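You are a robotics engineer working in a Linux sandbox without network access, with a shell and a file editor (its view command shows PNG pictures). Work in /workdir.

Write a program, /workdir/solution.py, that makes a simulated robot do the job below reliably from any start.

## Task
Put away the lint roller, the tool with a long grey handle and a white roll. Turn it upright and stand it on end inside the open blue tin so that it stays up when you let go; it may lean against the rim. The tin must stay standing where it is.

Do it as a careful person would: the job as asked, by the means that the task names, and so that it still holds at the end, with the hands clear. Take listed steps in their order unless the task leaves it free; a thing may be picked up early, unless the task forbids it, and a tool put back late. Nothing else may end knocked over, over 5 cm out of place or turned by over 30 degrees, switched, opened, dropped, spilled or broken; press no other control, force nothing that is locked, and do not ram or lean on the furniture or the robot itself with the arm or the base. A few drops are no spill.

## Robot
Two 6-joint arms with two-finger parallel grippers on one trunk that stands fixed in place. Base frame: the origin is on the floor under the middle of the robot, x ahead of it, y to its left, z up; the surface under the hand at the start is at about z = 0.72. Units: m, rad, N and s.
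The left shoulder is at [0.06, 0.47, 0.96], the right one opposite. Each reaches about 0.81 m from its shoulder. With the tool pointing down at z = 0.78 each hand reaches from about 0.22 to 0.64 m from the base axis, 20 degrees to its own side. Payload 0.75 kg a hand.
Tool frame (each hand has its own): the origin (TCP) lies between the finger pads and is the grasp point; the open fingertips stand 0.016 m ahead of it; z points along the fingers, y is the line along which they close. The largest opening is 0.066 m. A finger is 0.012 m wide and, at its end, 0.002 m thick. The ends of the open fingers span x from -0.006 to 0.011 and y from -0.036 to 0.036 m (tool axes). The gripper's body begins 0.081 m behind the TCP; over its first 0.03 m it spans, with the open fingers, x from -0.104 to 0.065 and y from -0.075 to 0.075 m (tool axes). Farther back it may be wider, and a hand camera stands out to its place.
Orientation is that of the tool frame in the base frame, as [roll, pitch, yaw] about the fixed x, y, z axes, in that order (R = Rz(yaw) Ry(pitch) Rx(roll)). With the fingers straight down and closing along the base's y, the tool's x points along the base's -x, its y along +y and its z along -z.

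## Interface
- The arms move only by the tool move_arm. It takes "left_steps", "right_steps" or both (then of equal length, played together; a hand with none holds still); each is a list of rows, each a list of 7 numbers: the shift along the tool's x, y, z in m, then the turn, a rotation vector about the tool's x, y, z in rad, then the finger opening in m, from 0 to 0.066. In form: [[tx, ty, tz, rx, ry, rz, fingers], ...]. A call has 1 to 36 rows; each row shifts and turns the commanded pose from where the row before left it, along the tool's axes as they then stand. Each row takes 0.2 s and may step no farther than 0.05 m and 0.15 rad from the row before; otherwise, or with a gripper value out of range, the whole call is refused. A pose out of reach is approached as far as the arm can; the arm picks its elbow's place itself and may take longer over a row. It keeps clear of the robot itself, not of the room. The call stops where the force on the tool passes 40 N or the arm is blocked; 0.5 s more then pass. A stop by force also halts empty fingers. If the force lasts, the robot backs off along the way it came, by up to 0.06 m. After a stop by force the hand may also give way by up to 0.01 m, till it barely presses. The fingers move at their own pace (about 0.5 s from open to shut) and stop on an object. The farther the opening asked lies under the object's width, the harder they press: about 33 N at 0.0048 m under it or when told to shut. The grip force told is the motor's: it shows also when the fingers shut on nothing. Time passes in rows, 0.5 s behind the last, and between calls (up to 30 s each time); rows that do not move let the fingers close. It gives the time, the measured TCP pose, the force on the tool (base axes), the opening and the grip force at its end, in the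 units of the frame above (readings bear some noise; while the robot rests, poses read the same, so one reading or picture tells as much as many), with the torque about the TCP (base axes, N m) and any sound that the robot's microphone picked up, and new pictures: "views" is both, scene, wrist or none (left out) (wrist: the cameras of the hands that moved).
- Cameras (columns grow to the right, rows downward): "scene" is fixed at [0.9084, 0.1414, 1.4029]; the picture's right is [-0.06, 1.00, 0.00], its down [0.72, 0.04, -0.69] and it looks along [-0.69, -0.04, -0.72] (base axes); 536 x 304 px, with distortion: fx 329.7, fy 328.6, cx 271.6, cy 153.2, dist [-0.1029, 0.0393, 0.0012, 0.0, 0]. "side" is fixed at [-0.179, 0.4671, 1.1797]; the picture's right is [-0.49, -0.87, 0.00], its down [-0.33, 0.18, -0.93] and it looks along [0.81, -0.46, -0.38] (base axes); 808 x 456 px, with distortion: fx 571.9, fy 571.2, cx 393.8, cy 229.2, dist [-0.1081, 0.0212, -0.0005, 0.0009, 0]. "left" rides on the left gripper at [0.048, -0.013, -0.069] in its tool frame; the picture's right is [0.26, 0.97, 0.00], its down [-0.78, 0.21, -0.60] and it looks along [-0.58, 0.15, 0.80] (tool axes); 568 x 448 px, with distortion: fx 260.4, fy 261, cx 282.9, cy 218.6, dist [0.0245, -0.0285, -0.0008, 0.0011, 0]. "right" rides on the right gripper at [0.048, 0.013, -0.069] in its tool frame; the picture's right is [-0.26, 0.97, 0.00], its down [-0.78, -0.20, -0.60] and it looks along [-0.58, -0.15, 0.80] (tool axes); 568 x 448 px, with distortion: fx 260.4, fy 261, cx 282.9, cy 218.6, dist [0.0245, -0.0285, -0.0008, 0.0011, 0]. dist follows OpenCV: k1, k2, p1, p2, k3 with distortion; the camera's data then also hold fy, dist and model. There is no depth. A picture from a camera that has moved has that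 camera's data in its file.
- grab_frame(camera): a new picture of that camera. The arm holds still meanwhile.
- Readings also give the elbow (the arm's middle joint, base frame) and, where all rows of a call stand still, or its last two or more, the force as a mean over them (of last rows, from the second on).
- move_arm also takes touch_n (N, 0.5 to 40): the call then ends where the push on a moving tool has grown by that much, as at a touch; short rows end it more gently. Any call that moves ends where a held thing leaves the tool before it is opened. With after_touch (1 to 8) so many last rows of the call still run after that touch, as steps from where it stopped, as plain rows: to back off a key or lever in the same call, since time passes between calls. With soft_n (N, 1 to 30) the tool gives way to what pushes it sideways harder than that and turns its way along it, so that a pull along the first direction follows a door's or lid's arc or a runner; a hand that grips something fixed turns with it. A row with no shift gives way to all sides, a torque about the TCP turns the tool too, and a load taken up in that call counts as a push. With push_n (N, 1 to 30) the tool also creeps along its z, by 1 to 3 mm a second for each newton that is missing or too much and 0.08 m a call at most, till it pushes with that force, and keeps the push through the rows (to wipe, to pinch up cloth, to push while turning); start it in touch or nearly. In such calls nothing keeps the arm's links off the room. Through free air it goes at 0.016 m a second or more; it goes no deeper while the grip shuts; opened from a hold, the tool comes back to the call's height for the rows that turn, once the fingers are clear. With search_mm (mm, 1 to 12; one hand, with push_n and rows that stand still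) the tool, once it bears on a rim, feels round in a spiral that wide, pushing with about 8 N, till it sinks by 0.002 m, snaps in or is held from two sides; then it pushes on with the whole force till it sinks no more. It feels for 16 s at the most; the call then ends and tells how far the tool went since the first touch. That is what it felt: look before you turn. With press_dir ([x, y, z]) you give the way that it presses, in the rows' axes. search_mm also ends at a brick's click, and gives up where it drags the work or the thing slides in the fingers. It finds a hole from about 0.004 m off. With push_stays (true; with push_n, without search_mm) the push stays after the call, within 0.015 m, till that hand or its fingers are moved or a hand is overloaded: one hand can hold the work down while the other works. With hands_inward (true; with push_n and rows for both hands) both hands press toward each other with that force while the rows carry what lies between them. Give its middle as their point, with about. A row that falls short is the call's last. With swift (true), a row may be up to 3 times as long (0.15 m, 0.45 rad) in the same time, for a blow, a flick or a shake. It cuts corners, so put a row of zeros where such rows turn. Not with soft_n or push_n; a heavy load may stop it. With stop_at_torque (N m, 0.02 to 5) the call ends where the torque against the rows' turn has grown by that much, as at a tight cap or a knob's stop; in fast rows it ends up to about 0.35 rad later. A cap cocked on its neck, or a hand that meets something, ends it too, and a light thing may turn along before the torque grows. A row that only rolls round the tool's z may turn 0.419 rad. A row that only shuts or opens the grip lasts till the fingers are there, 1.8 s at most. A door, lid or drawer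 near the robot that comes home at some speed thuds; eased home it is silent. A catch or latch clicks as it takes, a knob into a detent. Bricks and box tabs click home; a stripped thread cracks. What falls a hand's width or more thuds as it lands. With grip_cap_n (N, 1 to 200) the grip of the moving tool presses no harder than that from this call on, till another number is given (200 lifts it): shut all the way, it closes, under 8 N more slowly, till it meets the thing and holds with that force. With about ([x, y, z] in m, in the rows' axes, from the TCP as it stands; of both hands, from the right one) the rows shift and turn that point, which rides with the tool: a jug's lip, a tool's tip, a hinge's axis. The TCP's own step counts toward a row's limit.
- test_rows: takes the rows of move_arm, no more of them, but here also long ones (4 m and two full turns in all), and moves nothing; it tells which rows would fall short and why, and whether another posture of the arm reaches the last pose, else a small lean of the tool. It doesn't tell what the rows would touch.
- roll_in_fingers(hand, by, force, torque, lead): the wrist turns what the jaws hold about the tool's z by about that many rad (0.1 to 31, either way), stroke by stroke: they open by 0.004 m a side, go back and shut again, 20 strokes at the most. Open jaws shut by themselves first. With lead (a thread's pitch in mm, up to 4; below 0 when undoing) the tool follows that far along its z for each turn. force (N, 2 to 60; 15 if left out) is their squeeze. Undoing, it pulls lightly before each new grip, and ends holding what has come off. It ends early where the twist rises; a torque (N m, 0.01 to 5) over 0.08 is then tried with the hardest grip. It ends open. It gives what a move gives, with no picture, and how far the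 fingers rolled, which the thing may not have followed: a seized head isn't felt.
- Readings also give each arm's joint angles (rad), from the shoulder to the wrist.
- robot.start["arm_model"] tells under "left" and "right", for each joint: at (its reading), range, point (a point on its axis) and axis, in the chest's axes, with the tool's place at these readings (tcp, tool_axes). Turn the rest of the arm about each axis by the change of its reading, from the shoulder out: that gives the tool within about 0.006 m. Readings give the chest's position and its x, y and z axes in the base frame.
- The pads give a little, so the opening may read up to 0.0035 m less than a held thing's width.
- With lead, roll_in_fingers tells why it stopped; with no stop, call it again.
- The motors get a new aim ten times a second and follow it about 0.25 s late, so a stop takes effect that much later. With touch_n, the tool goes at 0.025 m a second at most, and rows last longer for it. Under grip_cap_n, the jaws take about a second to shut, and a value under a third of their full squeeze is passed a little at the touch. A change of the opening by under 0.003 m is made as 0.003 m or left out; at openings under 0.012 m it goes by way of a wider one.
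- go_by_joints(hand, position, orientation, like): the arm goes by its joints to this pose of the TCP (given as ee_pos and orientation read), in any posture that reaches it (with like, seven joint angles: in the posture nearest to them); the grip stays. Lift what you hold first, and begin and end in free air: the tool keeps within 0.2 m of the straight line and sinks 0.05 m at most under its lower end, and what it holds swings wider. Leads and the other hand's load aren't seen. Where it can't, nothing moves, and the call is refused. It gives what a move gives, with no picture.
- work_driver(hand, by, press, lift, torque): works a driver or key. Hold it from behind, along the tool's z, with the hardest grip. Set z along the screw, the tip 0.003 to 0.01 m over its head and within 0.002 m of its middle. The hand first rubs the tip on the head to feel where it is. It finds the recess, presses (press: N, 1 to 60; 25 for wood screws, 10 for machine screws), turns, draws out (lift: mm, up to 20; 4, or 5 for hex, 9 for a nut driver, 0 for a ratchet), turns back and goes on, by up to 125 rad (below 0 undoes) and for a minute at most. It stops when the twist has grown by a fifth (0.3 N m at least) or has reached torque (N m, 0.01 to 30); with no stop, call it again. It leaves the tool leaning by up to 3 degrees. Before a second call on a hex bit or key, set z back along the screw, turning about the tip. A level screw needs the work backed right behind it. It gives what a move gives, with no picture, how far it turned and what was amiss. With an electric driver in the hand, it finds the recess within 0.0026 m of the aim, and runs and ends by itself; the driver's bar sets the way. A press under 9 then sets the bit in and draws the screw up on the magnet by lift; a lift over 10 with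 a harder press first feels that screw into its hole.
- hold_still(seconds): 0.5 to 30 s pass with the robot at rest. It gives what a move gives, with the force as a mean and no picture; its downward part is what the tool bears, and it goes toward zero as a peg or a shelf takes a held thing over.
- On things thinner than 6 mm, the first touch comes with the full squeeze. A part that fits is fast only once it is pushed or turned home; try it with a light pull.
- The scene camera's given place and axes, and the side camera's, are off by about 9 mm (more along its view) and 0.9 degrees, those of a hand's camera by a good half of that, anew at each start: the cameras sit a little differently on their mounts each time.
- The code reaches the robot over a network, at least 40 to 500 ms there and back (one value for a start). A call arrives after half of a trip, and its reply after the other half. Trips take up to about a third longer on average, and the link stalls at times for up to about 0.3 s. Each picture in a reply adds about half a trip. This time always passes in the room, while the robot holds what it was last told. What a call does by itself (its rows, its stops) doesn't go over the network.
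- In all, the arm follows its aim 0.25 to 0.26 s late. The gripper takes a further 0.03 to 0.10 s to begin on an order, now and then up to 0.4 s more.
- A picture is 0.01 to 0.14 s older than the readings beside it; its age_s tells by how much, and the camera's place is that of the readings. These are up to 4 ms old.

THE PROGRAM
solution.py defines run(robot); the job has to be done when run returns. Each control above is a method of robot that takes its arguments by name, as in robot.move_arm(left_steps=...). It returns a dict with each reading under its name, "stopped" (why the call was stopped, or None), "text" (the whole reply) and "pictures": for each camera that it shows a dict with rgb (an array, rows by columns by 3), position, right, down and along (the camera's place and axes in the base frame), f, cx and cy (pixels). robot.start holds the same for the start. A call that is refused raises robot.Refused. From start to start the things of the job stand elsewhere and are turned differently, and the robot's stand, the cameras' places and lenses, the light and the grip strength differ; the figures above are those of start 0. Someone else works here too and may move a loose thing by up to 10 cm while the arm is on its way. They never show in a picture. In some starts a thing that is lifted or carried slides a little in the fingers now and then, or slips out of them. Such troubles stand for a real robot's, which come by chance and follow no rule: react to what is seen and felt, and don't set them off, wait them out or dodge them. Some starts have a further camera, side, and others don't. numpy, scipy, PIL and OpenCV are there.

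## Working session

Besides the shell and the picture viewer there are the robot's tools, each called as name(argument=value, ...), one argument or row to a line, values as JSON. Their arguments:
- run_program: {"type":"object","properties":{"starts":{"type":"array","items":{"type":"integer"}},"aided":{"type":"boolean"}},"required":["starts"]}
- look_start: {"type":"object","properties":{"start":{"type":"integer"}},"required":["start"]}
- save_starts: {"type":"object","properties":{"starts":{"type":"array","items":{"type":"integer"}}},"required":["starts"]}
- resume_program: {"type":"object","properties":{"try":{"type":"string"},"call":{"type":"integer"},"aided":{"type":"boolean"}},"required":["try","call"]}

Start 0 reads:
clock: 0.0
left_ee_pos: [0.4464, 0.3178, 0.9532]
left_orientation: [3.136, -0.012, 3.141]
left_wrist_force: [0.3, -0.7, 0.7]
left_torque: [0.0, -0.05, 0.06]
left_finger_gap: 0.066
left_grip_force: 0.0
left_joint angles: [0.375, 0.244, 0.0, 1.611, 0.0, 1.302, 0.375]
left_elbow: [0.181, 0.4219, 1.2371]
right_ee_pos: [0.4028, -0.11, 0.9523]
right_orientation: [-3.127, -0.011, -3.14]
right_wrist_force: [-0.1, -0.5, 0.8]
right_torque: [0.06, -0.05, 0.03]
right_finger_gap: 0.066
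right_grip_force: 0.1
right_joint angles: [0.812, 0.531, 0.0, 1.164, -0.002, 1.466, 0.808]
right_elbow: [0.2, -0.323, 1.1892]
chest position: [0.0, -0.0001, 0.9601]
chest axes: [[1.0, 0.0001, 0.0], [-0.0001, 1.0, 0.0], [0.0, 0.0, 1.0]]
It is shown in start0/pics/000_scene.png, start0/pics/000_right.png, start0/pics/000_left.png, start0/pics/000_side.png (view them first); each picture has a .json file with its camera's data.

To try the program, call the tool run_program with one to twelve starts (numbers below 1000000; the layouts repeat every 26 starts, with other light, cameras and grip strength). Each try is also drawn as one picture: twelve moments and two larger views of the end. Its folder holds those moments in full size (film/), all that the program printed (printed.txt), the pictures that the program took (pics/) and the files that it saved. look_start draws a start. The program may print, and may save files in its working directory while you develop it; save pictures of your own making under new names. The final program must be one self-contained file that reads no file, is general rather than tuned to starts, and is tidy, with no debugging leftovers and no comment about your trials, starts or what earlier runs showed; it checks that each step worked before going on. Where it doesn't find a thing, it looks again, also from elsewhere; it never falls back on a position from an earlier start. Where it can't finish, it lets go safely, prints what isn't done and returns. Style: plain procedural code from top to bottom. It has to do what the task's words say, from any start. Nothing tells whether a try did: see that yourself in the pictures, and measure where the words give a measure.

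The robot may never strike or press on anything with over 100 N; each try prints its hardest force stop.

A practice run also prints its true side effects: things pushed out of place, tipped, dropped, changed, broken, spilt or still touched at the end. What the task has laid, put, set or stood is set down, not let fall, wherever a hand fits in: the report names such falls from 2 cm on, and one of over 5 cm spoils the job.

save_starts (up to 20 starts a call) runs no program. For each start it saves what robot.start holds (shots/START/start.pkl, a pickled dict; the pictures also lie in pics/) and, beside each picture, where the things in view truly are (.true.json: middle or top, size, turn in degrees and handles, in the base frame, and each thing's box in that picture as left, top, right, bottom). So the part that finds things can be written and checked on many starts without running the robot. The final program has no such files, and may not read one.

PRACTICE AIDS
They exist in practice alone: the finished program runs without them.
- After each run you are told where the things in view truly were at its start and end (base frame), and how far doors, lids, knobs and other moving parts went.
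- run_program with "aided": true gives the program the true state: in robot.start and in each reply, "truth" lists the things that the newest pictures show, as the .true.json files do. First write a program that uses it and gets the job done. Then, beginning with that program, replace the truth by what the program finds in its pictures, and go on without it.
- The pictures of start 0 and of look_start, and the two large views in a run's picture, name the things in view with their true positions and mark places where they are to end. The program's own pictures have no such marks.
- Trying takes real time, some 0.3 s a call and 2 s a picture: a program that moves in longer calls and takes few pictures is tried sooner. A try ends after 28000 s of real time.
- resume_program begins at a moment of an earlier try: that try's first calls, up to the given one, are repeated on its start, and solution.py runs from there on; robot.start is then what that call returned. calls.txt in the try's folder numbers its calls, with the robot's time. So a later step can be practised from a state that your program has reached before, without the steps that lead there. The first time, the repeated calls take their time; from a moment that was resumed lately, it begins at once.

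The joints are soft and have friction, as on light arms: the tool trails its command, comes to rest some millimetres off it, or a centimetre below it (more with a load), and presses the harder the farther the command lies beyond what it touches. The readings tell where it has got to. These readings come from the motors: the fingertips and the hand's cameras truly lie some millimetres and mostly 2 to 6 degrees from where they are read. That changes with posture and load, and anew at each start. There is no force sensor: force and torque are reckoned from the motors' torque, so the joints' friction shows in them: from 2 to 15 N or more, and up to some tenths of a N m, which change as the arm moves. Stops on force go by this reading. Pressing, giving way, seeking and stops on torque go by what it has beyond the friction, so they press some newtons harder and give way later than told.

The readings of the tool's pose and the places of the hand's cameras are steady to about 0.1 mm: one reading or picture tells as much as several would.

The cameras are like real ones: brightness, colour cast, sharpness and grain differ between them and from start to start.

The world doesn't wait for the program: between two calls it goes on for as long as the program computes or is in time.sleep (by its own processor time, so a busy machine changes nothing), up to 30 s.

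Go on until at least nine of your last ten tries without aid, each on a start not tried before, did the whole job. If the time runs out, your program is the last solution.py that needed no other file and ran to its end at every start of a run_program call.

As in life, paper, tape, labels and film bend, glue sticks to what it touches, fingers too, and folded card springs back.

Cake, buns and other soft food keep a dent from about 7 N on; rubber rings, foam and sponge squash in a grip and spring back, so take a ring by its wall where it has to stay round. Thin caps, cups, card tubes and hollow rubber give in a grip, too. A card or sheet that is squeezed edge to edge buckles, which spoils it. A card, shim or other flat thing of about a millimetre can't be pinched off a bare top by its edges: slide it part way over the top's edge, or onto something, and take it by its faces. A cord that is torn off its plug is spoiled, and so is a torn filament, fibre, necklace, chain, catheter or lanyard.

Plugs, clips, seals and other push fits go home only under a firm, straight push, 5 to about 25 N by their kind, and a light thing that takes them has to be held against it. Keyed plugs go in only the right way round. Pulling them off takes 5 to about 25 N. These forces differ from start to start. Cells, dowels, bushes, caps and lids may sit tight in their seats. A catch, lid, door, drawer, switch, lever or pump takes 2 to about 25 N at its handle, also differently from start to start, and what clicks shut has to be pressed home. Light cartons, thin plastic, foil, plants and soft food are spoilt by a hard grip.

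```bash
cd /workdir; ls -laR . | head -50; cat start0/pics/*.json; python3 -c "import cv2, scipy, numpy; print(cv2.__version__, scipy.__version__, numpy.__version__)"; nproc; free -g
```

```text
.:
total 16
drwxr-xr-x  4 agent agent 4096 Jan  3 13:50 .
drwxr-xr-x 22 root  root  4096 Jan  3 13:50 ..
drwxr-xr-x  2 agent agent 4096 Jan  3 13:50 pics
drwxr-xr-x  3 agent agent 4096 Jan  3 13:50 start0

./pics:
total 8
drwxr-xr-x 2 agent agent 4096 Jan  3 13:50 .
drwxr-xr-x 4 agent agent 4096 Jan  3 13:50 ..

./start0:
total 12
drwxr-xr-x 3 agent agent 4096 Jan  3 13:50 .
drwxr-xr-x 4 agent agent 4096 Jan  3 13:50 ..
drwxr-xr-x 2 agent agent 4096 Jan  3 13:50 pics

./start0/pics:
total 1392
drwxr-xr-x 2 agent agent   4096 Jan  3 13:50 .
drwxr-xr-x 3 agent agent   4096 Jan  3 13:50 ..
-rw-r--r-- 1 agent agent    276 Jan  1  1970 000_left.json
-rw-r--r-- 1 agent agent 355893 Jan  1  1970 000_left.png
-rw-r--r-- 1 agent agent    280 Jan  1  1970 000_right.json
-rw-r--r-- 1 agent agent 305367 Jan  1  1970 000_right.png
-rw-r--r-- 1 agent agent    270 Jan  1  1970 000_scene.json
-rw-r--r-- 1 agent agent 253446 Jan  1  1970 000_scene.png
-rw-r--r-- 1 agent agent    275 Jan  1  1970 000_side.json
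-rw-r--r-- 1 agent agent 481483 Jan  1  1970 000_side.png
{"position": [0.3992, 0.3051, 1.0235], "right": [-0.2564, 0.9666, 0.0085], "down": [0.7832, 0.2027, 0.5878], "along": [0.5663, 0.1573, -0.809], "f": 260.4, "cx": 282.9, "cy": 218.6, "fy": 261.0, "dist": [0.0245, -0.0285, -0.0008, 0.0011, 0], "model": "radial", "age_s": 0.048}{"position": [0.3556, -0.0955, 1.0228], "right": [0.2534, 0.9672, -0.0173], "down": [0.7827, -0.1946, 0.5912], "along": [0.5685, -0.1634, -0.8063], "f": 260.4, "cx": 282.9, "cy": 218.6, "fy": 261.0, "dist": [0.0245, -0.0285, -0.0008, 0.0011, 0], "model": "radial", "age_s": 0.025}{"position": [0.9084, 0.1414, 1.4029], "right": [-0.061, 0.9981, 0.0], "down": [0.7237, 0.0442, -0.6887], "along": [-0.6874, -0.042, -0.725], "f": 329.7, "cx": 271.6, "cy": 153.2, "fy": 328.6, "dist": [-0.1029, 0.0393, 0.0012, 0.0, 0], "model": "radial", "age_s": 0.029}{"position": [-0.179, 0.4671, 1.1797], "right": [-0.4919, -0.8707, 0.0], "down": [-0.3265, 0.1844, -0.927], "along": [0.8071, -0.456, -0.375], "f": 571.9, "cx": 393.8, "cy": 229.2, "fy": 571.2, "dist": [-0.1081, 0.0212, -0.0005, 0.0009, 0], "model": "radial", "age_s": 0.048}4.12.0 1.16.1 2.3.5
2
               total        used        free      shared  buff/cache   available
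Mem:               3           0           3           0           0           3
Swap:              0           0           0
```

View /workdir/start0/pics/000_scene.png

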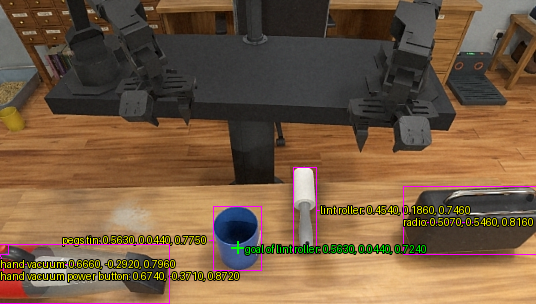

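View /workdir/start0/pics/000_right.png

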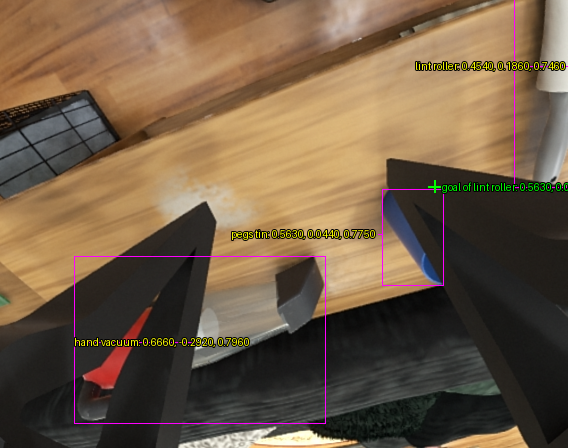

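View /workdir/start0/pics/000_left.png

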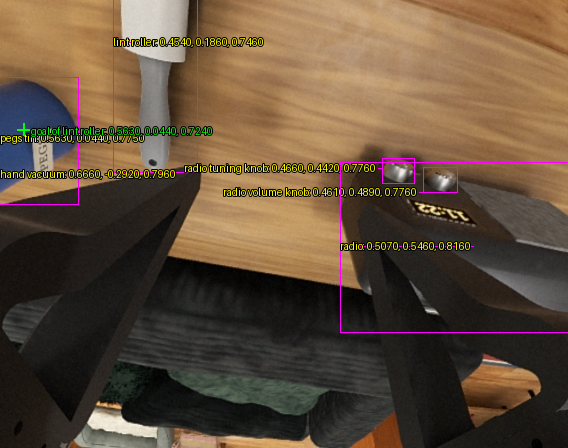

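View /workdir/start0/pics/000_side.png

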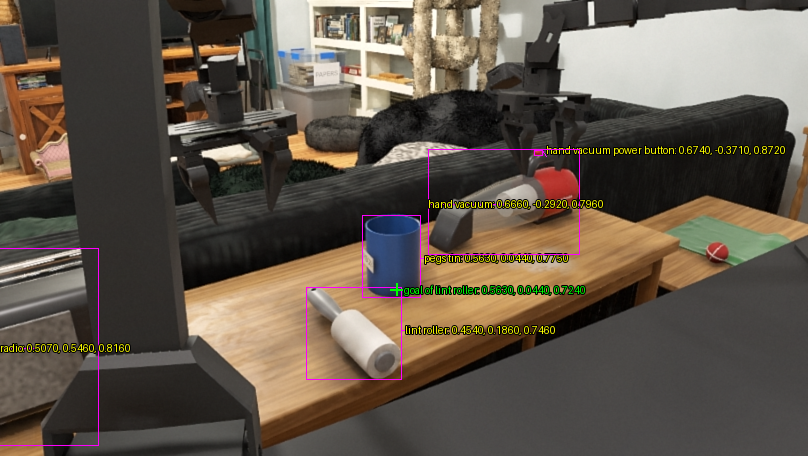

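save_starts(
  starts=[0,1,2,3,4,5,6,7,8,9,10,11,12,13,14,15,16,17,18,19],
)

```text
shots/0: start.pkl, pics/000_scene.true.json, pics/000_right.true.json, pics/000_left.true.json, pics/000_side.true.json
shots/1: start.pkl, pics/000_scene.true.json, pics/000_right.true.json, pics/000_left.true.json, pics/000_side.true.json
shots/2: start.pkl, pics/000_scene.true.json, pics/000_right.true.json, pics/000_left.true.json, pics/000_side.true.json
shots/3: start.pkl, pics/000_scene.true.json, pics/000_right.true.json, pics/000_left.true.json, pics/000_side.true.json
shots/4: start.pkl, pics/000_scene.true.json, pics/000_right.true.json, pics/000_left.true.json, pics/000_side.true.json
shots/5: start.pkl, pics/000_scene.true.json, pics/000_right.true.json, pics/000_left.true.json, pics/000_side.true.json
shots/6: start.pkl, pics/000_scene.true.json, pics/000_right.true.json, pics/000_left.true.json, pics/000_side.true.json
shots/7: start.pkl, pics/000_scene.true.json, pics/000_right.true.json, pics/000_left.true.json, pics/000_side.true.json
shots/8: start.pkl, pics/000_scene.true.json, pics/000_right.true.json, pics/000_left.true.json, pics/000_side.true.json
shots/9: start.pkl, pics/000_scene.true.json, pics/000_right.true.json, pics/000_left.true.json, pics/000_side.true.json
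shots/10: start.pkl, pics/000_scene.true.json, pics/000_right.true.json, pics/000_left.true.json, pics/000_side.true.json
shots/11: start.pkl, pics/000_scene.true.json, pics/000_right.true.json, pics/000_left.true.json, pics/000_side.true.json
shots/12: start.pkl, pics/000_scene.true.json, pics/000_right.true.json, pics/000_left.true.json, pics/000_side.true.json
shots/13: start.pkl, pics/000_scene.true.json, pics/000_right.true.json, pics/000_left.true.json, pics/000_side.true.json
shots/14: start.pkl, pics/000_scene.true.json, pics/000_right.true.json, pics/000_left.true.json, pics/000_side.true.json
shots/15: start.pkl, pics/000_scene.true.json, pics/000_right.true.json, pics/000_left.true.json, pics/000_side.true.json
shots/16: start.pkl, pics/000_scene.true.json, pics/000_right.true.json, pics/000_left.true.json, pics/000_side.true.json
shots/17: start.pkl, pics/000_scene.true.json, pics/000_right.true.json, pics/000_left.true.json, pics/000_side.true.json
shots/18: start.pkl, pics/000_scene.true.json, pics/000_right.true.json, pics/000_left.true.json, pics/000_side.true.json
shots/19: start.pkl, pics/000_scene.true.json, pics/000_right.true.json, pics/000_left.true.json, pics/000_side.true.json
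```

save_starts(
  starts=[20,21,22,23,24,25,26,27,28,29,30,31,32,33,34,35,36,37,38,39],
)

```text
shots/20: start.pkl, pics/000_scene.true.json, pics/000_right.true.json, pics/000_left.true.json, pics/000_side.true.json
shots/21: start.pkl, pics/000_scene.true.json, pics/000_right.true.json, pics/000_left.true.json, pics/000_side.true.json
shots/22: start.pkl, pics/000_scene.true.json, pics/000_right.true.json, pics/000_left.true.json, pics/000_side.true.json
shots/23: start.pkl, pics/000_scene.true.json, pics/000_right.true.json, pics/000_left.true.json, pics/000_side.true.json
shots/24: start.pkl, pics/000_scene.true.json, pics/000_right.true.json, pics/000_left.true.json, pics/000_side.true.json
shots/25: start.pkl, pics/000_scene.true.json, pics/000_right.true.json, pics/000_left.true.json, pics/000_side.true.json
shots/26: start.pkl, pics/000_scene.true.json, pics/000_right.true.json, pics/000_left.true.json, pics/000_side.true.json
shots/27: start.pkl, pics/000_scene.true.json, pics/000_right.true.json, pics/000_left.true.json, pics/000_side.true.json
shots/28: start.pkl, pics/000_scene.true.json, pics/000_right.true.json, pics/000_left.true.json, pics/000_side.true.json
shots/29: start.pkl, pics/000_scene.true.json, pics/000_right.true.json, pics/000_left.true.json, pics/000_side.true.json
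shots/30: start.pkl, pics/000_scene.true.json, pics/000_right.true.json, pics/000_left.true.json, pics/000_side.true.json
shots/31: start.pkl, pics/000_scene.true.json, pics/000_right.true.json, pics/000_left.true.json, pics/000_side.true.json
shots/32: start.pkl, pics/000_scene.true.json, pics/000_right.true.json, pics/000_left.true.json, pics/000_side.true.json
shots/33: start.pkl, pics/000_scene.true.json, pics/000_right.true.json, pics/000_left.true.json, pics/000_side.true.json
shots/34: start.pkl, pics/000_scene.true.json, pics/000_right.true.json, pics/000_left.true.json, pics/000_side.true.json
shots/35: start.pkl, pics/000_scene.true.json, pics/000_right.true.json, pics/000_left.true.json, pics/000_side.true.json
shots/36: start.pkl, pics/000_scene.true.json, pics/000_right.true.json, pics/000_left.true.json, pics/000_side.true.json
shots/37: start.pkl, pics/000_scene.true.json, pics/000_right.true.json, pics/000_left.true.json, pics/000_side.true.json
shots/38: start.pkl, pics/000_scene.true.json, pics/000_right.true.json, pics/000_left.true.json, pics/000_side.true.json
shots/39: start.pkl, pics/000_scene.true.json, pics/000_right.true.json, pics/000_left.true.json, pics/000_side.true.json
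```

```bash
cd /workdir; ls shots/0 shots/0/pics; cat shots/0/pics/000_scene.true.json; echo; python3 -c "
import pickle,numpy as np
d=pickle.load(open('shots/0/start.pkl','rb'))
for k,v in d.items():
    if k=='pictures':
        for c,p in v.items():
            print(c,{kk:(vv if kk!='rgb' else vv.shape) for kk,vv in p.items()})
    else: print(k,':',v)
"
```

```text
shots/0:
pics
start.pkl

shots/0/pics:
000_left.json
000_left.png
000_left.true.json
000_right.json
000_right.png
000_right.true.json
000_scene.json
000_scene.png
000_scene.true.json
000_side.json
000_side.png
000_side.true.json
{"time_s": 0.0, "things": [{"name": "lint roller", "centre": [0.454, 0.186, 0.746], "size": [0.217, 0.051, 0.051], "yaw": -178.0, "tilt": 0, "foot_top_z": [0.72, 0.771], "handles": [[0.51, 0.189, 0.746]], "box": [293, 167, 316, 252]}, {"name": "tin pegs", "top": [0.563, 0.044, 0.724], "size": [0.063, 0.063], "yaw": 173.0}, {"name": "radio tuning knob", "centre": [0.466, 0.442, 0.776], "handles": [[0.464, 0.442, 0.776]], "moves": "turns", "axis": [0.99, 0.1, 0.0], "pivot": [0.474, 0.443, 0.776], "now": 0.0, "shut_open": [0.0, 270.0]}, {"name": "radio volume knob", "centre": [0.461, 0.489, 0.776], "handles": [[0.459, 0.489, 0.776]], "moves": "turns", "axis": [0.99, 0.1, 0.0], "pivot": [0.469, 0.49, 0.776], "now": 0.0, "shut_open": [0.0, 270.0]}, {"name": "radio", "centre": [0.507, 0.546, 0.816], "size": [0.26, 0.086, 0.192], "yaw": -84.0, "tilt": 0, "foot_top_z": [0.72, 0.912], "handles": [[0.507, 0.546, 0.904]], "box": [403, 186, 546, 254]}, {"name": "pegs tin", "centre": [0.563, 0.044, 0.775], "size": [0.09, 0.09, 0.11], "yaw": 173.0, "tilt": 0, "foot_top_z": [0.72, 0.83], "box": [213, 206, 261, 270]}, {"name": "hand vacuum power button", "centre": [0.674, -0.371, 0.872], "handles":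 [[0.674, -0.371, 0.874]], "moves": "slides", "axis": [0.0, -0.02, -1.0], "now": -0.0, "shut_open": [0.0, 0.002], "box": [-2, 244, 8, 254]}, {"name": "hand vacuum", "centre": [0.666, -0.292, 0.796], "size": [0.381, 0.104, 0.154], "yaw": -84.0, "tilt": 1, "foot_top_z": [0.716, 0.876], "handles": [[0.678, -0.414, 0.858]], "box": [-2, 244, 169, 303]}]}
stopped : None
text : clock: 0.0
left_ee_pos: [0.4464, 0.3178, 0.9532]
left_orientation: [3.136, -0.012, 3.141]
left_wrist_force: [0.3, -0.7, 0.7]
left_torque: [0.0, -0.05, 0.06]
left_finger_gap: 0.066
left_grip_force: 0.0
left_joint angles: [0.375, 0.244, 0.0, 1.611, 0.0, 1.302, 0.375]
left_elbow: [0.181, 0.4219, 1.2371]
right_ee_pos: [0.4028, -0.11, 0.9523]
right_orientation: [-3.127, -0.011, -3.14]
right_wrist_force: [-0.1, -0.5, 0.8]
right_torque: [0.06, -0.05, 0.03]
right_finger_gap: 0.066
right_grip_force: 0.1
right_joint angles: [0.812, 0.531, 0.0, 1.164, -0.002, 1.466, 0.808]
right_elbow: [0.2, -0.323, 1.1892]
chest position: [0.0, -0.0001, 0.9601]
chest axes: [[1.0, 0.0001, 0.0], [-0.0001, 1.0, 0.0], [0.0, 0.0, 1.0]]
clock : 0.0
left_ee_pos : [0.4464, 0.3178, 0.9532]
left_orientation : [3.136, -0.012, 3.141]
left_wrist_force : [0.3, -0.7, 0.7]
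left_torque : [0.0, -0.05, 0.06]
left_finger_gap : 0.066
left_grip_force : 0.0
left_joint angles : [0.375, 0.244, 0.0, 1.611, 0.0, 1.302, 0.375]
left_elbow : [0.181, 0.4219, 1.2371]
right_ee_pos : [0.4028, -0.11, 0.9523]
right_orientation : [-3.127, -0.011, -3.14]
right_wrist_force : [-0.1, -0.5, 0.8]
right_torque : [0.06, -0.05, 0.03]
right_finger_gap : 0.066
right_grip_force : 0.1
right_joint angles : [0.812, 0.531, 0.0, 1.164, -0.002, 1.466, 0.808]
right_elbow : [0.2, -0.323, 1.1892]
chest position : [0.0, -0.0001, 0.9601]
chest axes : [[1.0, 0.0001, 0.0], [-0.0001, 1.0, 0.0], [0.0, 0.0, 1.0]]
scene {'position': array([0.9084, 0.1414, 1.4029]), 'right': array([-0.061 ,  0.9981,  0.    ]), 'down': array([ 0.7237,  0.0442, -0.6887]), 'along': array([-0.6874, -0.042 , -0.725 ]), 'f': 329.7, 'cx': 271.6, 'cy': 153.2, 'fy': 328.6, 'dist': array([-0.1029,  0.0393,  0.0012,  0.    ,  0.    ]), 'model': 'radial', 'age_s': 0.029, 'rgb': (304, 536, 3)}
right {'position': array([ 0.3556, -0.0955,  1.0228]), 'right': array([ 0.2534,  0.9672, -0.0173]), 'down': array([ 0.7827, -0.1946,  0.5912]), 'along': array([ 0.5685, -0.1634, -0.8063]), 'f': 260.4, 'cx': 282.9, 'cy': 218.6, 'fy': 261.0, 'dist': array([ 0.0245, -0.0285, -0.0008,  0.0011,  0.    ]), 'model': 'radial', 'age_s': 0.025, 'rgb': (448, 568, 3)}
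left {'position': array([0.3992, 0.3051, 1.0235]), 'right': array([-0.2564,  0.9666,  0.0085]), 'down': array([0.7832, 0.2027, 0.5878]), 'along': array([ 0.5663,  0.1573, -0.809 ]), 'f': 260.4, 'cx': 282.9, 'cy': 218.6, 'fy': 261.0, 'dist': array([ 0.0245, -0.0285, -0.0008,  0.0011,  0.    ]), 'model': 'radial', 'age_s': 0.048, 'rgb': (448, 568, 3)}
side {'position': array([-0.179 ,  0.4671,  1.1797]), 'right': array([-0.4919, -0.8707,  0.    ]), 'down': array([-0.3265,  0.1844, -0.927 ]), 'along': array([ 0.8071, -0.456 , -0.375 ]), 'f': 571.9, 'cx': 393.8, 'cy': 229.2, 'fy': 571.2, 'dist': array([-0.1081,  0.0212, -0.0005,  0.0009,  0.    ]), 'model': 'radial', 'age_s': 0.048, 'rgb': (456, 808, 3)}
arm_model : {'left': {'at': [0.37542, 0.24365, 0.0, 1.61042, -0.00017, 1.30202, 0.37437], 'range': [[-3.05433, 3.05433], [-1.81514, 1.22173], [0.0, 0.0], [0.03491, 3.10669], [-3.05433, 3.05433], [-1.8326, 2.19911], [-3.05433, 3.05433]], 'point': [[0.06, 0.47, -0.0481], [0.06, 0.47, 0.0], [0.06, 0.47, 0.0], [0.1811, 0.4223, 0.2768], [0.3598, 0.3519, 0.2209], [0.4491, 0.3167, 0.1929], [0.4477, 0.3173, 0.0882]], 'axis': [[0.0, 0.0, -1.0], [0.3666, 0.9304, 0.0], [0.0, 0.0, 0.0], [0.3666, 0.9304, 0.0], [-0.8933, 0.352, 0.2795], [0.3666, 0.9304, 0.0002], [0.0135, -0.0055, 0.9999]], 'slides': [False, False, False, False, False, False, False], 'tcp': [0.4465, 0.3178, -0.0068], 'tool_axes': [[-0.9999, 0.0002, 0.0127], [0.0003, 1.0, 0.0055], [-0.0127, 0.0055, -0.9999]]}, 'right': {'at': [0.81088, 0.52971, 0.0, 1.16379, -0.00175, 1.4666, 0.80844], 'range': [[-3.05433, 3.05433], [-1.81514, 1.22173], [0.0, 0.0], [0.03491, 3.10669], [-3.05433, 3.05433], [-1.8326, 2.19911], [-3.05433, 3.05433]], 'point': [[0.06, -0.47, -0.048], [0.06, -0.47, 0.0], [0.06, -0.47, 0.0], [0.1998, -0.3229, 0.2288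], [0.3365, -0.179, 0.2043], [0.4049, -0.107, 0.1921], [0.4037, -0.1085, 0.0873]], 'axis': [[0.0, 0.0, 1.0], [-0.7249, 0.6888, 0.0], [0.0, 0.0, 0.0], [-0.7249, 0.6888, 0.0], [0.6837, 0.7195, -0.1224], [-0.7251, 0.6887, -0.0017], [-0.0115, -0.0146, -0.9998]], 'slides': [False, False, False, False, False, False, False], 'tcp': [0.4027, -0.1099, -0.0077], 'tool_axes': [[-0.9999, -0.0018, 0.0108], [-0.002, 0.9999, -0.0146], [-0.0107, -0.0146, -0.9998]]}}
```

```bash
cd /workdir; mkdir -p dev; cat > dev/summ.py <<'E'
import pickle,json,numpy as np,glob,os
for s in range(40):
    d=pickle.load(open(f'shots/{s}/start.pkl','rb'))
    things={}
    for f in glob.glob(f'shots/{s}/pics/*.true.json'):
        for t in json.load(open(f))['things']:
            things.setdefault(t['name'],t)
    r=things['lint roller']; tin=[t for n,t in things.items() if 'tin' in n and 'centre' in t and 'size' in t and 'knob' not in n]
    print(s,'R',r['centre'],r['size'],r['yaw'],r['tilt'],r['foot_top_z'],'h',r['handles'][0],'| T',[(t['name'],t['centre'],t['size']) for t in tin], list(d['pictures'].keys())[3:])
    print('     ',[(n,t['centre'],t['size'],t['yaw']) for n,t in things.items() if 'size' in t and 'centre' in t and n!='lint roller' and t not in tin], d['left_ee_pos'],d['right_ee_pos'],d['chest position'], np.round(d['pictures']['scene']['position'],2))
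E
python3 dev/summ.py
```

```text
0 R [0.454, 0.186, 0.746] [0.217, 0.051, 0.051] -178.0 0 [0.72, 0.771] h [0.51, 0.189, 0.746] | T [('pegs tin', [0.563, 0.044, 0.775], [0.09, 0.09, 0.11])] ['side']
      [('radio', [0.507, 0.546, 0.816], [0.26, 0.086, 0.192], -84.0), ('hand vacuum', [0.666, -0.292, 0.796], [0.381, 0.104, 0.154], -84.0)] [0.4464, 0.3178, 0.9532] [0.4028, -0.11, 0.9523] [0.0, -0.0001, 0.9601] [0.91 0.14 1.4 ]
1 R [0.435, 0.211, 0.746] [0.217, 0.051, 0.051] -34.0 0 [0.72, 0.771] h [0.388, 0.243, 0.746] | T [('pegs tin', [0.573, -0.023, 0.775], [0.09, 0.09, 0.11])] ['side']
      [('radio', [0.501, 0.548, 0.816], [0.26, 0.086, 0.192], -84.0), ('hand vacuum', [0.64, -0.292, 0.796], [0.381, 0.104, 0.154], -84.0)] [0.4045, 0.3012, 1.0268] [0.3349, -0.1133, 0.9938] [-0.0002, 0.0, 0.9601] [0.91 0.27 1.43]
2 R [0.462, 0.329, 0.746] [0.217, 0.051, 0.051] -90.0 0 [0.72, 0.771] h [0.462, 0.385, 0.746] | T [('pegs tin', [0.426, -0.065, 0.775], [0.09, 0.09, 0.11])] ['side']
      [('radio', [0.587, 0.538, 0.816], [0.26, 0.086, 0.192], -89.0), ('hand vacuum', [0.645, -0.31, 0.796], [0.381, 0.104, 0.154], -89.0)] [0.3691, 0.2904, 0.976] [0.3464, -0.0693, 0.9683] [0.0001, -0.0001, 0.9601] [0.98 0.85 1.5 ]
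3 R [0.561, 0.057, 0.746] [0.217, 0.051, 0.051] 4.0 0 [0.72, 0.771] h [0.505, 0.053, 0.746] | T [('pegs tin', [0.392, -0.046, 0.775], [0.09, 0.09, 0.11])] ['side']
      [('radio', [0.485, 0.441, 0.816], [0.26, 0.086, 0.192], -88.0), ('hand vacuum', [0.623, -0.404, 0.796], [0.381, 0.104, 0.154], -88.0)] [0.3777, 0.1793, 0.9592] [0.3985, -0.126, 0.9659] [-0.0001, -0.0001, 0.9601] [0.75 0.44 1.39]
4 R [0.524, 0.254, 0.746] [0.217, 0.051, 0.051] 98.0 0 [0.72, 0.771] h [0.532, 0.198, 0.746] | T [('pegs tin', [0.4, -0.005, 0.775], [0.09, 0.09, 0.11])] ['side']
      [('hand vacuum', [0.609, -0.254, 0.796], [0.381, 0.104, 0.154], -87.0)] [0.3412, 0.2418, 1.0462] [0.3525, -0.0315, 1.0059] [-0.0002, 0.0, 0.96] [ 0.63 -0.39  1.35]
5 R [0.449, 0.244, 0.746] [0.217, 0.051, 0.051] 34.0 0 [0.72, 0.771] h [0.402, 0.212, 0.746] | T [('pegs tin', [0.484, 0.084, 0.775], [0.09, 0.09, 0.11])] ['side']
      [('radio', [0.504, 0.561, 0.816], [0.26, 0.086, 0.192], -86.0)] [0.4554, 0.3905, 1.0357] [0.2897, 0.0114, 1.0351] [-0.0001, 0.0, 0.9601] [ 0.78 -0.04  1.44]
6 R [0.49, 0.184, 0.746] [0.217, 0.051, 0.051] 167.0 0 [0.72, 0.771] h [0.545, 0.171, 0.746] | T [('pegs tin', [0.545, 0.008, 0.775], [0.09, 0.09, 0.11])] ['side']
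      [('radio', [0.641, 0.442, 0.816], [0.26, 0.086, 0.192], -94.0)] [0.368, 0.2673, 0.9794] [0.3394, -0.0977, 0.9882] [0.0001, 0.0001, 0.96] [0.83 0.02 1.45]
7 R [0.539, 0.179, 0.746] [0.217, 0.051, 0.051] 118.0 0 [0.72, 0.771] h [0.566, 0.129, 0.746] | T [('pegs tin', [0.459, -0.075, 0.775], [0.09, 0.09, 0.11])] ['side']
      [] [0.361, 0.2108, 1.0453] [0.3475, -0.065, 0.9651] [0.0, -0.0, 0.96] [ 1.05 -0.52  1.5 ]
8 R [0.599, 0.217, 0.746] [0.217, 0.051, 0.051] -109.0 0 [0.72, 0.771] h [0.617, 0.271, 0.746] | T [('pegs tin', [0.403, -0.015, 0.775], [0.09, 0.09, 0.11])] ['side']
      [('radio', [0.589, 0.504, 0.816], [0.26, 0.086, 0.192], -90.0)] [0.4105, 0.2589, 0.9756] [0.2811, -0.0718, 1.0354] [0.0, -0.0001, 0.9601] [0.89 0.02 1.48]
9 R [0.482, 0.274, 0.746] [0.217, 0.051, 0.051] 134.0 0 [0.72, 0.771] h [0.521, 0.233, 0.746] | T [('pegs tin', [0.533, -0.079, 0.775], [0.09, 0.09, 0.11])] ['side']
      [] [0.3804, 0.2317, 1.0093] [0.3502, -0.0505, 0.9767] [0.0001, 0.0001, 0.96] [ 0.81 -0.21  1.46]
10 R [0.497, 0.074, 0.746] [0.217, 0.051, 0.051] 111.0 0 [0.72, 0.771] h [0.517, 0.021, 0.746] | T [('pegs tin', [0.465, -0.186, 0.775], [0.09, 0.09, 0.11])] ['side']
      [] [0.2812, 0.0727, 1.0457] [0.3226, -0.146, 1.0372] [0.0002, 0.0001, 0.9599] [ 0.62 -0.39  1.47]
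11 R [0.508, 0.169, 0.746] [0.217, 0.051, 0.051] -29.0 0 [0.72, 0.771] h [0.458, 0.196, 0.746] | T [('pegs tin', [0.505, -0.081, 0.775], [0.09, 0.09, 0.11])] ['side']
      [] [0.3294, 0.1302, 1.0256] [0.3344, -0.1172, 1.0232] [0.0001, 0.0002, 0.9599] [ 0.84 -0.02  1.48]
12 R [0.581, 0.238, 0.746] [0.217, 0.051, 0.051] -147.0 0 [0.72, 0.771] h [0.628, 0.268, 0.746] | T [('pegs tin', [0.613, -0.085, 0.775], [0.09, 0.09, 0.11])] ['side']
      [('hand vacuum', [0.583, -0.365, 0.796], [0.381, 0.104, 0.154], -95.0)] [0.3413, 0.2414, 1.0476] [0.341, -0.094, 0.9793] [0.0, -0.0002, 0.9599] [ 1.06 -0.06  1.38]
13 R [0.503, 0.148, 0.746] [0.217, 0.051, 0.051] 15.0 0 [0.72, 0.771] h [0.448, 0.133, 0.746] | T [('pegs tin', [0.54, -0.041, 0.775], [0.09, 0.09, 0.11])] ['side']
      [('radio', [0.516, 0.523, 0.816], [0.26, 0.086, 0.192], -95.0)] [0.464, 0.2961, 0.9702] [0.3358, -0.1135, 1.0497] [-0.0001, 0.0001, 0.9602] [0.88 0.15 1.47]
14 R [0.473, 0.271, 0.746] [0.217, 0.051, 0.051] 50.0 0 [0.72, 0.771] h [0.436, 0.228, 0.746] | T [('pegs tin', [0.53, 0.015, 0.775], [0.09, 0.09, 0.11])] ['side']
      [('radio', [0.596, 0.552, 0.816], [0.26, 0.086, 0.192], -87.0)] [0.4654, 0.3428, 0.9507] [0.2858, -0.046, 0.921] [0.0, 0.0001, 0.96] [ 0.49 -0.28  1.48]
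15 R [0.468, 0.125, 0.746] [0.217, 0.051, 0.051] -7.0 0 [0.72, 0.771] h [0.412, 0.132, 0.746] | T [('pegs tin', [0.439, -0.104, 0.775], [0.09, 0.09, 0.11])] ['side']
      [('hand vacuum', [0.63, -0.362, 0.796], [0.381, 0.104, 0.154], -92.0)] [0.3344, 0.1163, 0.9834] [0.4085, -0.2119, 0.9942] [-0.0, -0.0001, 0.96] [0.42 0.53 1.31]
16 R [0.547, 0.13, 0.746] [0.217, 0.051, 0.051] -34.0 0 [0.72, 0.771] h [0.5, 0.161, 0.746] | T [('pegs tin', [0.432, -0.022, 0.775], [0.09, 0.09, 0.11])] ['side']
      [('hand vacuum', [0.597, -0.36, 0.796], [0.381, 0.104, 0.154], -96.0), ('radio', [0.62, 0.491, 0.816], [0.26, 0.086, 0.192], -96.0)] [0.361, 0.2114, 0.996] [0.403, -0.1081, 0.9423] [0.0, -0.0001, 0.96] [0.81 0.26 1.46]
17 R [0.582, 0.365, 0.746] [0.217, 0.051, 0.051] -169.0 0 [0.72, 0.771] h [0.638, 0.376, 0.746] | T [('pegs tin', [0.429, -0.018, 0.775], [0.09, 0.09, 0.11])] ['side']
      [('radio', [0.56, 0.578, 0.816], [0.26, 0.086, 0.192], -89.0)] [0.3828, 0.3838, 1.0177] [0.3538, -0.014, 1.0005] [0.0001, 0.0, 0.9601] [ 0.66 -0.44  1.4 ]
18 R [0.39, 0.203, 0.746] [0.217, 0.051, 0.051] 48.0 0 [0.72, 0.771] h [0.352, 0.161, 0.746] | T [('pegs tin', [0.402, -0.044, 0.775], [0.09, 0.09, 0.11])] ['side']
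      [('radio', [0.389, 0.519, 0.816], [0.26, 0.086, 0.192], -86.0), ('hand vacuum', [0.609, -0.315, 0.796], [0.381, 0.104, 0.154], -86.0)] [0.3891, 0.2696, 1.0314] [0.344, -0.0818, 1.0053] [-0.0002, 0.0001, 0.96] [-0.03  0.4   1.45]
19 R [0.433, 0.098, 0.746] [0.217, 0.051, 0.051] -7.0 0 [0.72, 0.771] h [0.377, 0.105, 0.746] | T [('pegs tin', [0.531, -0.021, 0.775], [0.09, 0.09, 0.11])] ['side']
      [('hand vacuum', [0.613, -0.312, 0.796], [0.381, 0.104, 0.154], -88.0), ('radio', [0.589, 0.499, 0.816], [0.26, 0.086, 0.192], -88.0)] [0.3657, 0.2035, 0.9655] [0.3936, -0.1392, 0.9753] [-0.0001, -0.0002, 0.96] [-0.05  0.42  1.26]
20 R [0.476, 0.235, 0.746] [0.217, 0.051, 0.051] -17.0 0 [0.72, 0.771] h [0.422, 0.251, 0.746] | T [('pegs tin', [0.526, -0.012, 0.775], [0.09, 0.09, 0.11])] ['side']
      [('radio', [0.395, 0.56, 0.816], [0.26, 0.086, 0.192], -85.0), ('hand vacuum', [0.62, -0.272, 0.796], [0.381, 0.104, 0.154], -85.0)] [0.3845, 0.2723, 0.98] [0.3409, -0.0958, 1.0202] [-0.0001, -0.0001, 0.9599] [0.87 0.11 1.44]
21 R [0.561, 0.201, 0.746] [0.217, 0.051, 0.051] -22.0 0 [0.72, 0.771] h [0.509, 0.222, 0.746] | T [('pegs tin', [0.487, -0.165, 0.775], [0.09, 0.09, 0.11])] ['side']
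      [('hand vacuum', [0.625, -0.337, 0.796], [0.381, 0.104, 0.154], -92.0)] [0.3304, 0.1276, 1.0505] [0.4203, -0.2006, 0.9541] [-0.0001, 0.0, 0.9601] [0.63 0.65 1.28]
22 R [0.53, 0.095, 0.746] [0.217, 0.051, 0.051] -150.0 0 [0.72, 0.771] h [0.579, 0.123, 0.746] | T [('pegs tin', [0.451, -0.064, 0.775], [0.09, 0.09, 0.11])] ['side']
      [('hand vacuum', [0.639, -0.379, 0.796], [0.381, 0.104, 0.154], -91.0), ('radio', [0.489, 0.473, 0.816], [0.26, 0.086, 0.192], -91.0)] [0.3226, 0.1454, 1.0103] [0.3974, -0.1285, 0.9571] [0.0002, 0.0, 0.9599] [ 0.9  -0.09  1.39]
23 R [0.419, 0.063, 0.746] [0.217, 0.051, 0.051] -99.0 0 [0.72, 0.771] h [0.428, 0.119, 0.746] | T [('pegs tin', [0.553, 0.011, 0.775], [0.09, 0.09, 0.11])] ['side']
      [] [0.3306, 0.128, 1.0116] [0.3322, -0.1236, 1.0195] [0.0001, 0.0001, 0.96] [0.85 0.1  1.43]
24 R [0.529, 0.142, 0.746] [0.217, 0.051, 0.051] -43.0 0 [0.72, 0.771] h [0.488, 0.18, 0.746] | T [('pegs tin', [0.45, -0.067, 0.775], [0.09, 0.09, 0.11])] ['side']
      [('radio', [0.641, 0.455, 0.816], [0.26, 0.086, 0.192], -90.0)] [0.3774, 0.1794, 0.9424] [0.3254, -0.1388, 1.0416] [-0.0001, -0.0001, 0.9598] [ 0.58 -0.55  1.25]
25 R [0.454, 0.245, 0.746] [0.217, 0.051, 0.051] -117.0 0 [0.72, 0.771] h [0.48, 0.295, 0.746] | T [('pegs tin', [0.458, -0.1, 0.775], [0.09, 0.09, 0.11])] ['side']
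      [('radio', [0.449, 0.512, 0.816], [0.26, 0.086, 0.192], -84.0)] [0.3417, 0.2414, 1.039] [0.3386, -0.1045, 1.0332] [-0.0001, -0.0002, 0.9601] [ 0.69 -0.25  1.48]
26 R [0.454, 0.186, 0.746] [0.217, 0.051, 0.051] -178.0 0 [0.72, 0.771] h [0.51, 0.189, 0.746] | T [('pegs tin', [0.563, 0.044, 0.775], [0.09, 0.09, 0.11])] ['side']
      [('radio', [0.507, 0.546, 0.816], [0.26, 0.086, 0.192], -84.0)] [0.3816, 0.3199, 1.0349] [0.2881, -0.0301, 1.0382] [-0.0001, 0.0, 0.96] [0.96 0.25 1.36]
27 R [0.435, 0.211, 0.746] [0.217, 0.051, 0.051] -34.0 0 [0.72, 0.771] h [0.388, 0.243, 0.746] | T [('pegs tin', [0.573, -0.023, 0.775], [0.09, 0.09, 0.11])] ['side']
      [('radio', [0.501, 0.548, 0.816], [0.26, 0.086, 0.192], -84.0)] [0.3555, 0.2204, 1.0225] [0.2838, -0.0531, 0.9212] [0.0, 0.0001, 0.9599] [ 0.7  -0.28  1.48]
28 R [0.462, 0.329, 0.746] [0.217, 0.051, 0.051] -90.0 0 [0.72, 0.771] h [0.462, 0.386, 0.746] | T [('pegs tin', [0.426, -0.065, 0.775], [0.09, 0.09, 0.11])] ['side']
      [('radio', [0.586, 0.539, 0.816], [0.26, 0.086, 0.192], -89.0)] [0.3704, 0.3084, 0.9623] [0.3484, -0.0604, 0.9854] [0.0001, -0.0002, 0.96] [0.78 0.64 1.31]
29 R [0.561, 0.057, 0.746] [0.217, 0.051, 0.051] 4.0 0 [0.72, 0.771] h [0.505, 0.053, 0.746] | T [('pegs tin', [0.392, -0.046, 0.775], [0.09, 0.09, 0.11])] ['side']
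      [('radio', [0.485, 0.441, 0.816], [0.26, 0.086, 0.192], -88.0)] [0.3302, 0.1292, 1.0242] [0.3326, -0.1213, 1.0145] [0.0001, -0.0001, 0.9602] [0.92 0.23 1.36]
30 R [0.524, 0.254, 0.746] [0.217, 0.051, 0.051] 98.0 0 [0.72, 0.771] h [0.532, 0.198, 0.746] | T [('pegs tin', [0.4, -0.005, 0.775], [0.09, 0.09, 0.11])] ['side']
      [('radio', [0.504, 0.59, 0.816], [0.26, 0.086, 0.192], -87.0), ('hand vacuum', [0.609, -0.254, 0.796], [0.381, 0.104, 0.154], -87.0)] [0.4007, 0.4157, 0.951] [0.3471, -0.0679, 0.9923] [-0.0, 0.0, 0.96] [0.73 0.63 1.38]
31 R [0.449, 0.244, 0.746] [0.217, 0.051, 0.051] 34.0 0 [0.72, 0.771] h [0.402, 0.212, 0.746] | T [('pegs tin', [0.484, 0.084, 0.775], [0.09, 0.09, 0.11])] ['side']
      [('radio', [0.504, 0.561, 0.816], [0.26, 0.086, 0.192], -86.0)] [0.3676, 0.2913, 0.9519] [0.3535, -0.0129, 0.9875] [-0.0001, 0.0002, 0.96] [ 0.79 -0.07  1.4 ]
32 R [0.49, 0.184, 0.746] [0.217, 0.051, 0.051] 167.0 0 [0.72, 0.771] h [0.545, 0.171, 0.746] | T [('pegs tin', [0.545, 0.008, 0.775], [0.09, 0.09, 0.11])] ['side']
      [('radio', [0.641, 0.443, 0.816], [0.26, 0.086, 0.192], -94.0)] [0.4022, 0.3225, 0.9554] [0.2841, -0.0518, 0.921] [-0.0002, -0.0, 0.96] [ 1.02 -0.28  1.68]
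33 R [0.539, 0.179, 0.746] [0.217, 0.051, 0.051] 118.0 0 [0.72, 0.771] h [0.566, 0.129, 0.746] | T [('pegs tin', [0.459, -0.075, 0.775], [0.09, 0.09, 0.11])] ['side']
      [('radio', [0.538, 0.55, 0.816], [0.26, 0.086, 0.192], -84.0)] [0.4554, 0.2726, 0.9449] [0.2824, -0.0633, 0.9219] [0.0, -0.0001, 0.9598] [0.98 0.29 1.28]
34 R [0.599, 0.217, 0.746] [0.217, 0.051, 0.051] -109.0 0 [0.72, 0.771] h [0.617, 0.271, 0.746] | T [('pegs tin', [0.403, -0.015, 0.775], [0.09, 0.09, 0.11])] ['side']
      [('radio', [0.589, 0.504, 0.816], [0.26, 0.086, 0.192], -90.0), ('hand vacuum', [0.592, -0.31, 0.796], [0.381, 0.104, 0.154], -90.0)] [0.4754, 0.3685, 1.002] [0.3352, -0.1134, 1.0008] [0.0001, -0.0, 0.9601] [0.89 0.23 1.48]
35 R [0.482, 0.274, 0.746] [0.217, 0.051, 0.051] 134.0 0 [0.72, 0.771] h [0.521, 0.233, 0.746] | T [('pegs tin', [0.533, -0.079, 0.775], [0.09, 0.09, 0.11])] ['side']
      [] [0.3397, 0.2443, 1.0279] [0.285, -0.0516, 1.0107] [-0.0, -0.0, 0.9601] [ 0.72 -0.33  1.44]
36 R [0.497, 0.074, 0.746] [0.217, 0.051, 0.051] 111.0 0 [0.72, 0.771] h [0.517, 0.021, 0.746] | T [('pegs tin', [0.465, -0.186, 0.775], [0.09, 0.09, 0.11])] ['side']
      [('hand vacuum', [0.626, -0.359, 0.796], [0.381, 0.104, 0.154], -90.0)] [0.3365, 0.1114, 1.0384] [0.3844, -0.1635, 0.9846] [0.0, 0.0, 0.96] [ 0.78 -0.37  1.39]
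37 R [0.508, 0.169, 0.746] [0.217, 0.051, 0.051] -29.0 0 [0.72, 0.771] h [0.458, 0.196, 0.746] | T [('pegs tin', [0.505, -0.081, 0.775], [0.09, 0.09, 0.11])] ['side']
      [('hand vacuum', [0.597, -0.382, 0.796], [0.381, 0.104, 0.154], -92.0)] [0.3838, 0.1654, 0.978] [0.3981, -0.1267, 0.9534] [0.0001, 0.0, 0.96] [0.85 0.74 1.59]
38 R [0.581, 0.238, 0.746] [0.217, 0.051, 0.051] -147.0 0 [0.72, 0.771] h [0.628, 0.268, 0.746] | T [('pegs tin', [0.613, -0.086, 0.775], [0.09, 0.09, 0.11])] ['side']
      [] [0.3994, 0.2038, 0.9539] [0.3466, -0.0691, 0.9769] [-0.0001, -0.0, 0.9602] [1.07 0.07 1.39]
39 R [0.503, 0.148, 0.746] [0.217, 0.051, 0.051] 15.0 0 [0.72, 0.771] h [0.448, 0.133, 0.746] | T [('pegs tin', [0.54, -0.041, 0.775], [0.09, 0.09, 0.11])] ['side']
      [('radio', [0.516, 0.523, 0.816], [0.26, 0.086, 0.192], -95.0)] [0.3786, 0.1793, 1.0106] [0.3351, -0.1158, 1.024] [0.0, -0.0, 0.9601] [ 0.85 -0.59  1.61]
```

```bash
cd /workdir; cat > dev/mont.py <<'E'
import pickle,numpy as np,cv2,sys
cam=sys.argv[1]; a,b=int(sys.argv[2]),int(sys.argv[3]); cols=int(sys.argv[4]); sc=float(sys.argv[5])
ims=[]
for s in range(a,b):
    d=pickle.load(open(f'shots/{s}/start.pkl','rb'))
    im=d['pictures'][cam]['rgb'][:,:,::-1].copy()
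    im=cv2.resize(im,None,fx=sc,fy=sc,interpolation=cv2.INTER_AREA)
    cv2.putText(im,str(s),(5,20),0,0.7,(0,255,0),2)
    ims.append(im)
h=max(i.shape[0] for i in ims); w=max(i.shape[1] for i in ims)
rows=(len(ims)+cols-1)//cols
M=np.zeros((rows*h,cols*w,3),np.uint8)
for k,i in enumerate(ims):
    M[k//cols*h:k//cols*h+i.shape[0],k%cols*w:k%cols*w+i.shape[1]]=i
cv2.imwrite(f'dev/m_{cam}_{a}.png',M)
E
python3 dev/mont.py scene 0 12 3 1; python3 dev/mont.py scene 12 27 3 1
```

```text
(no output)
```

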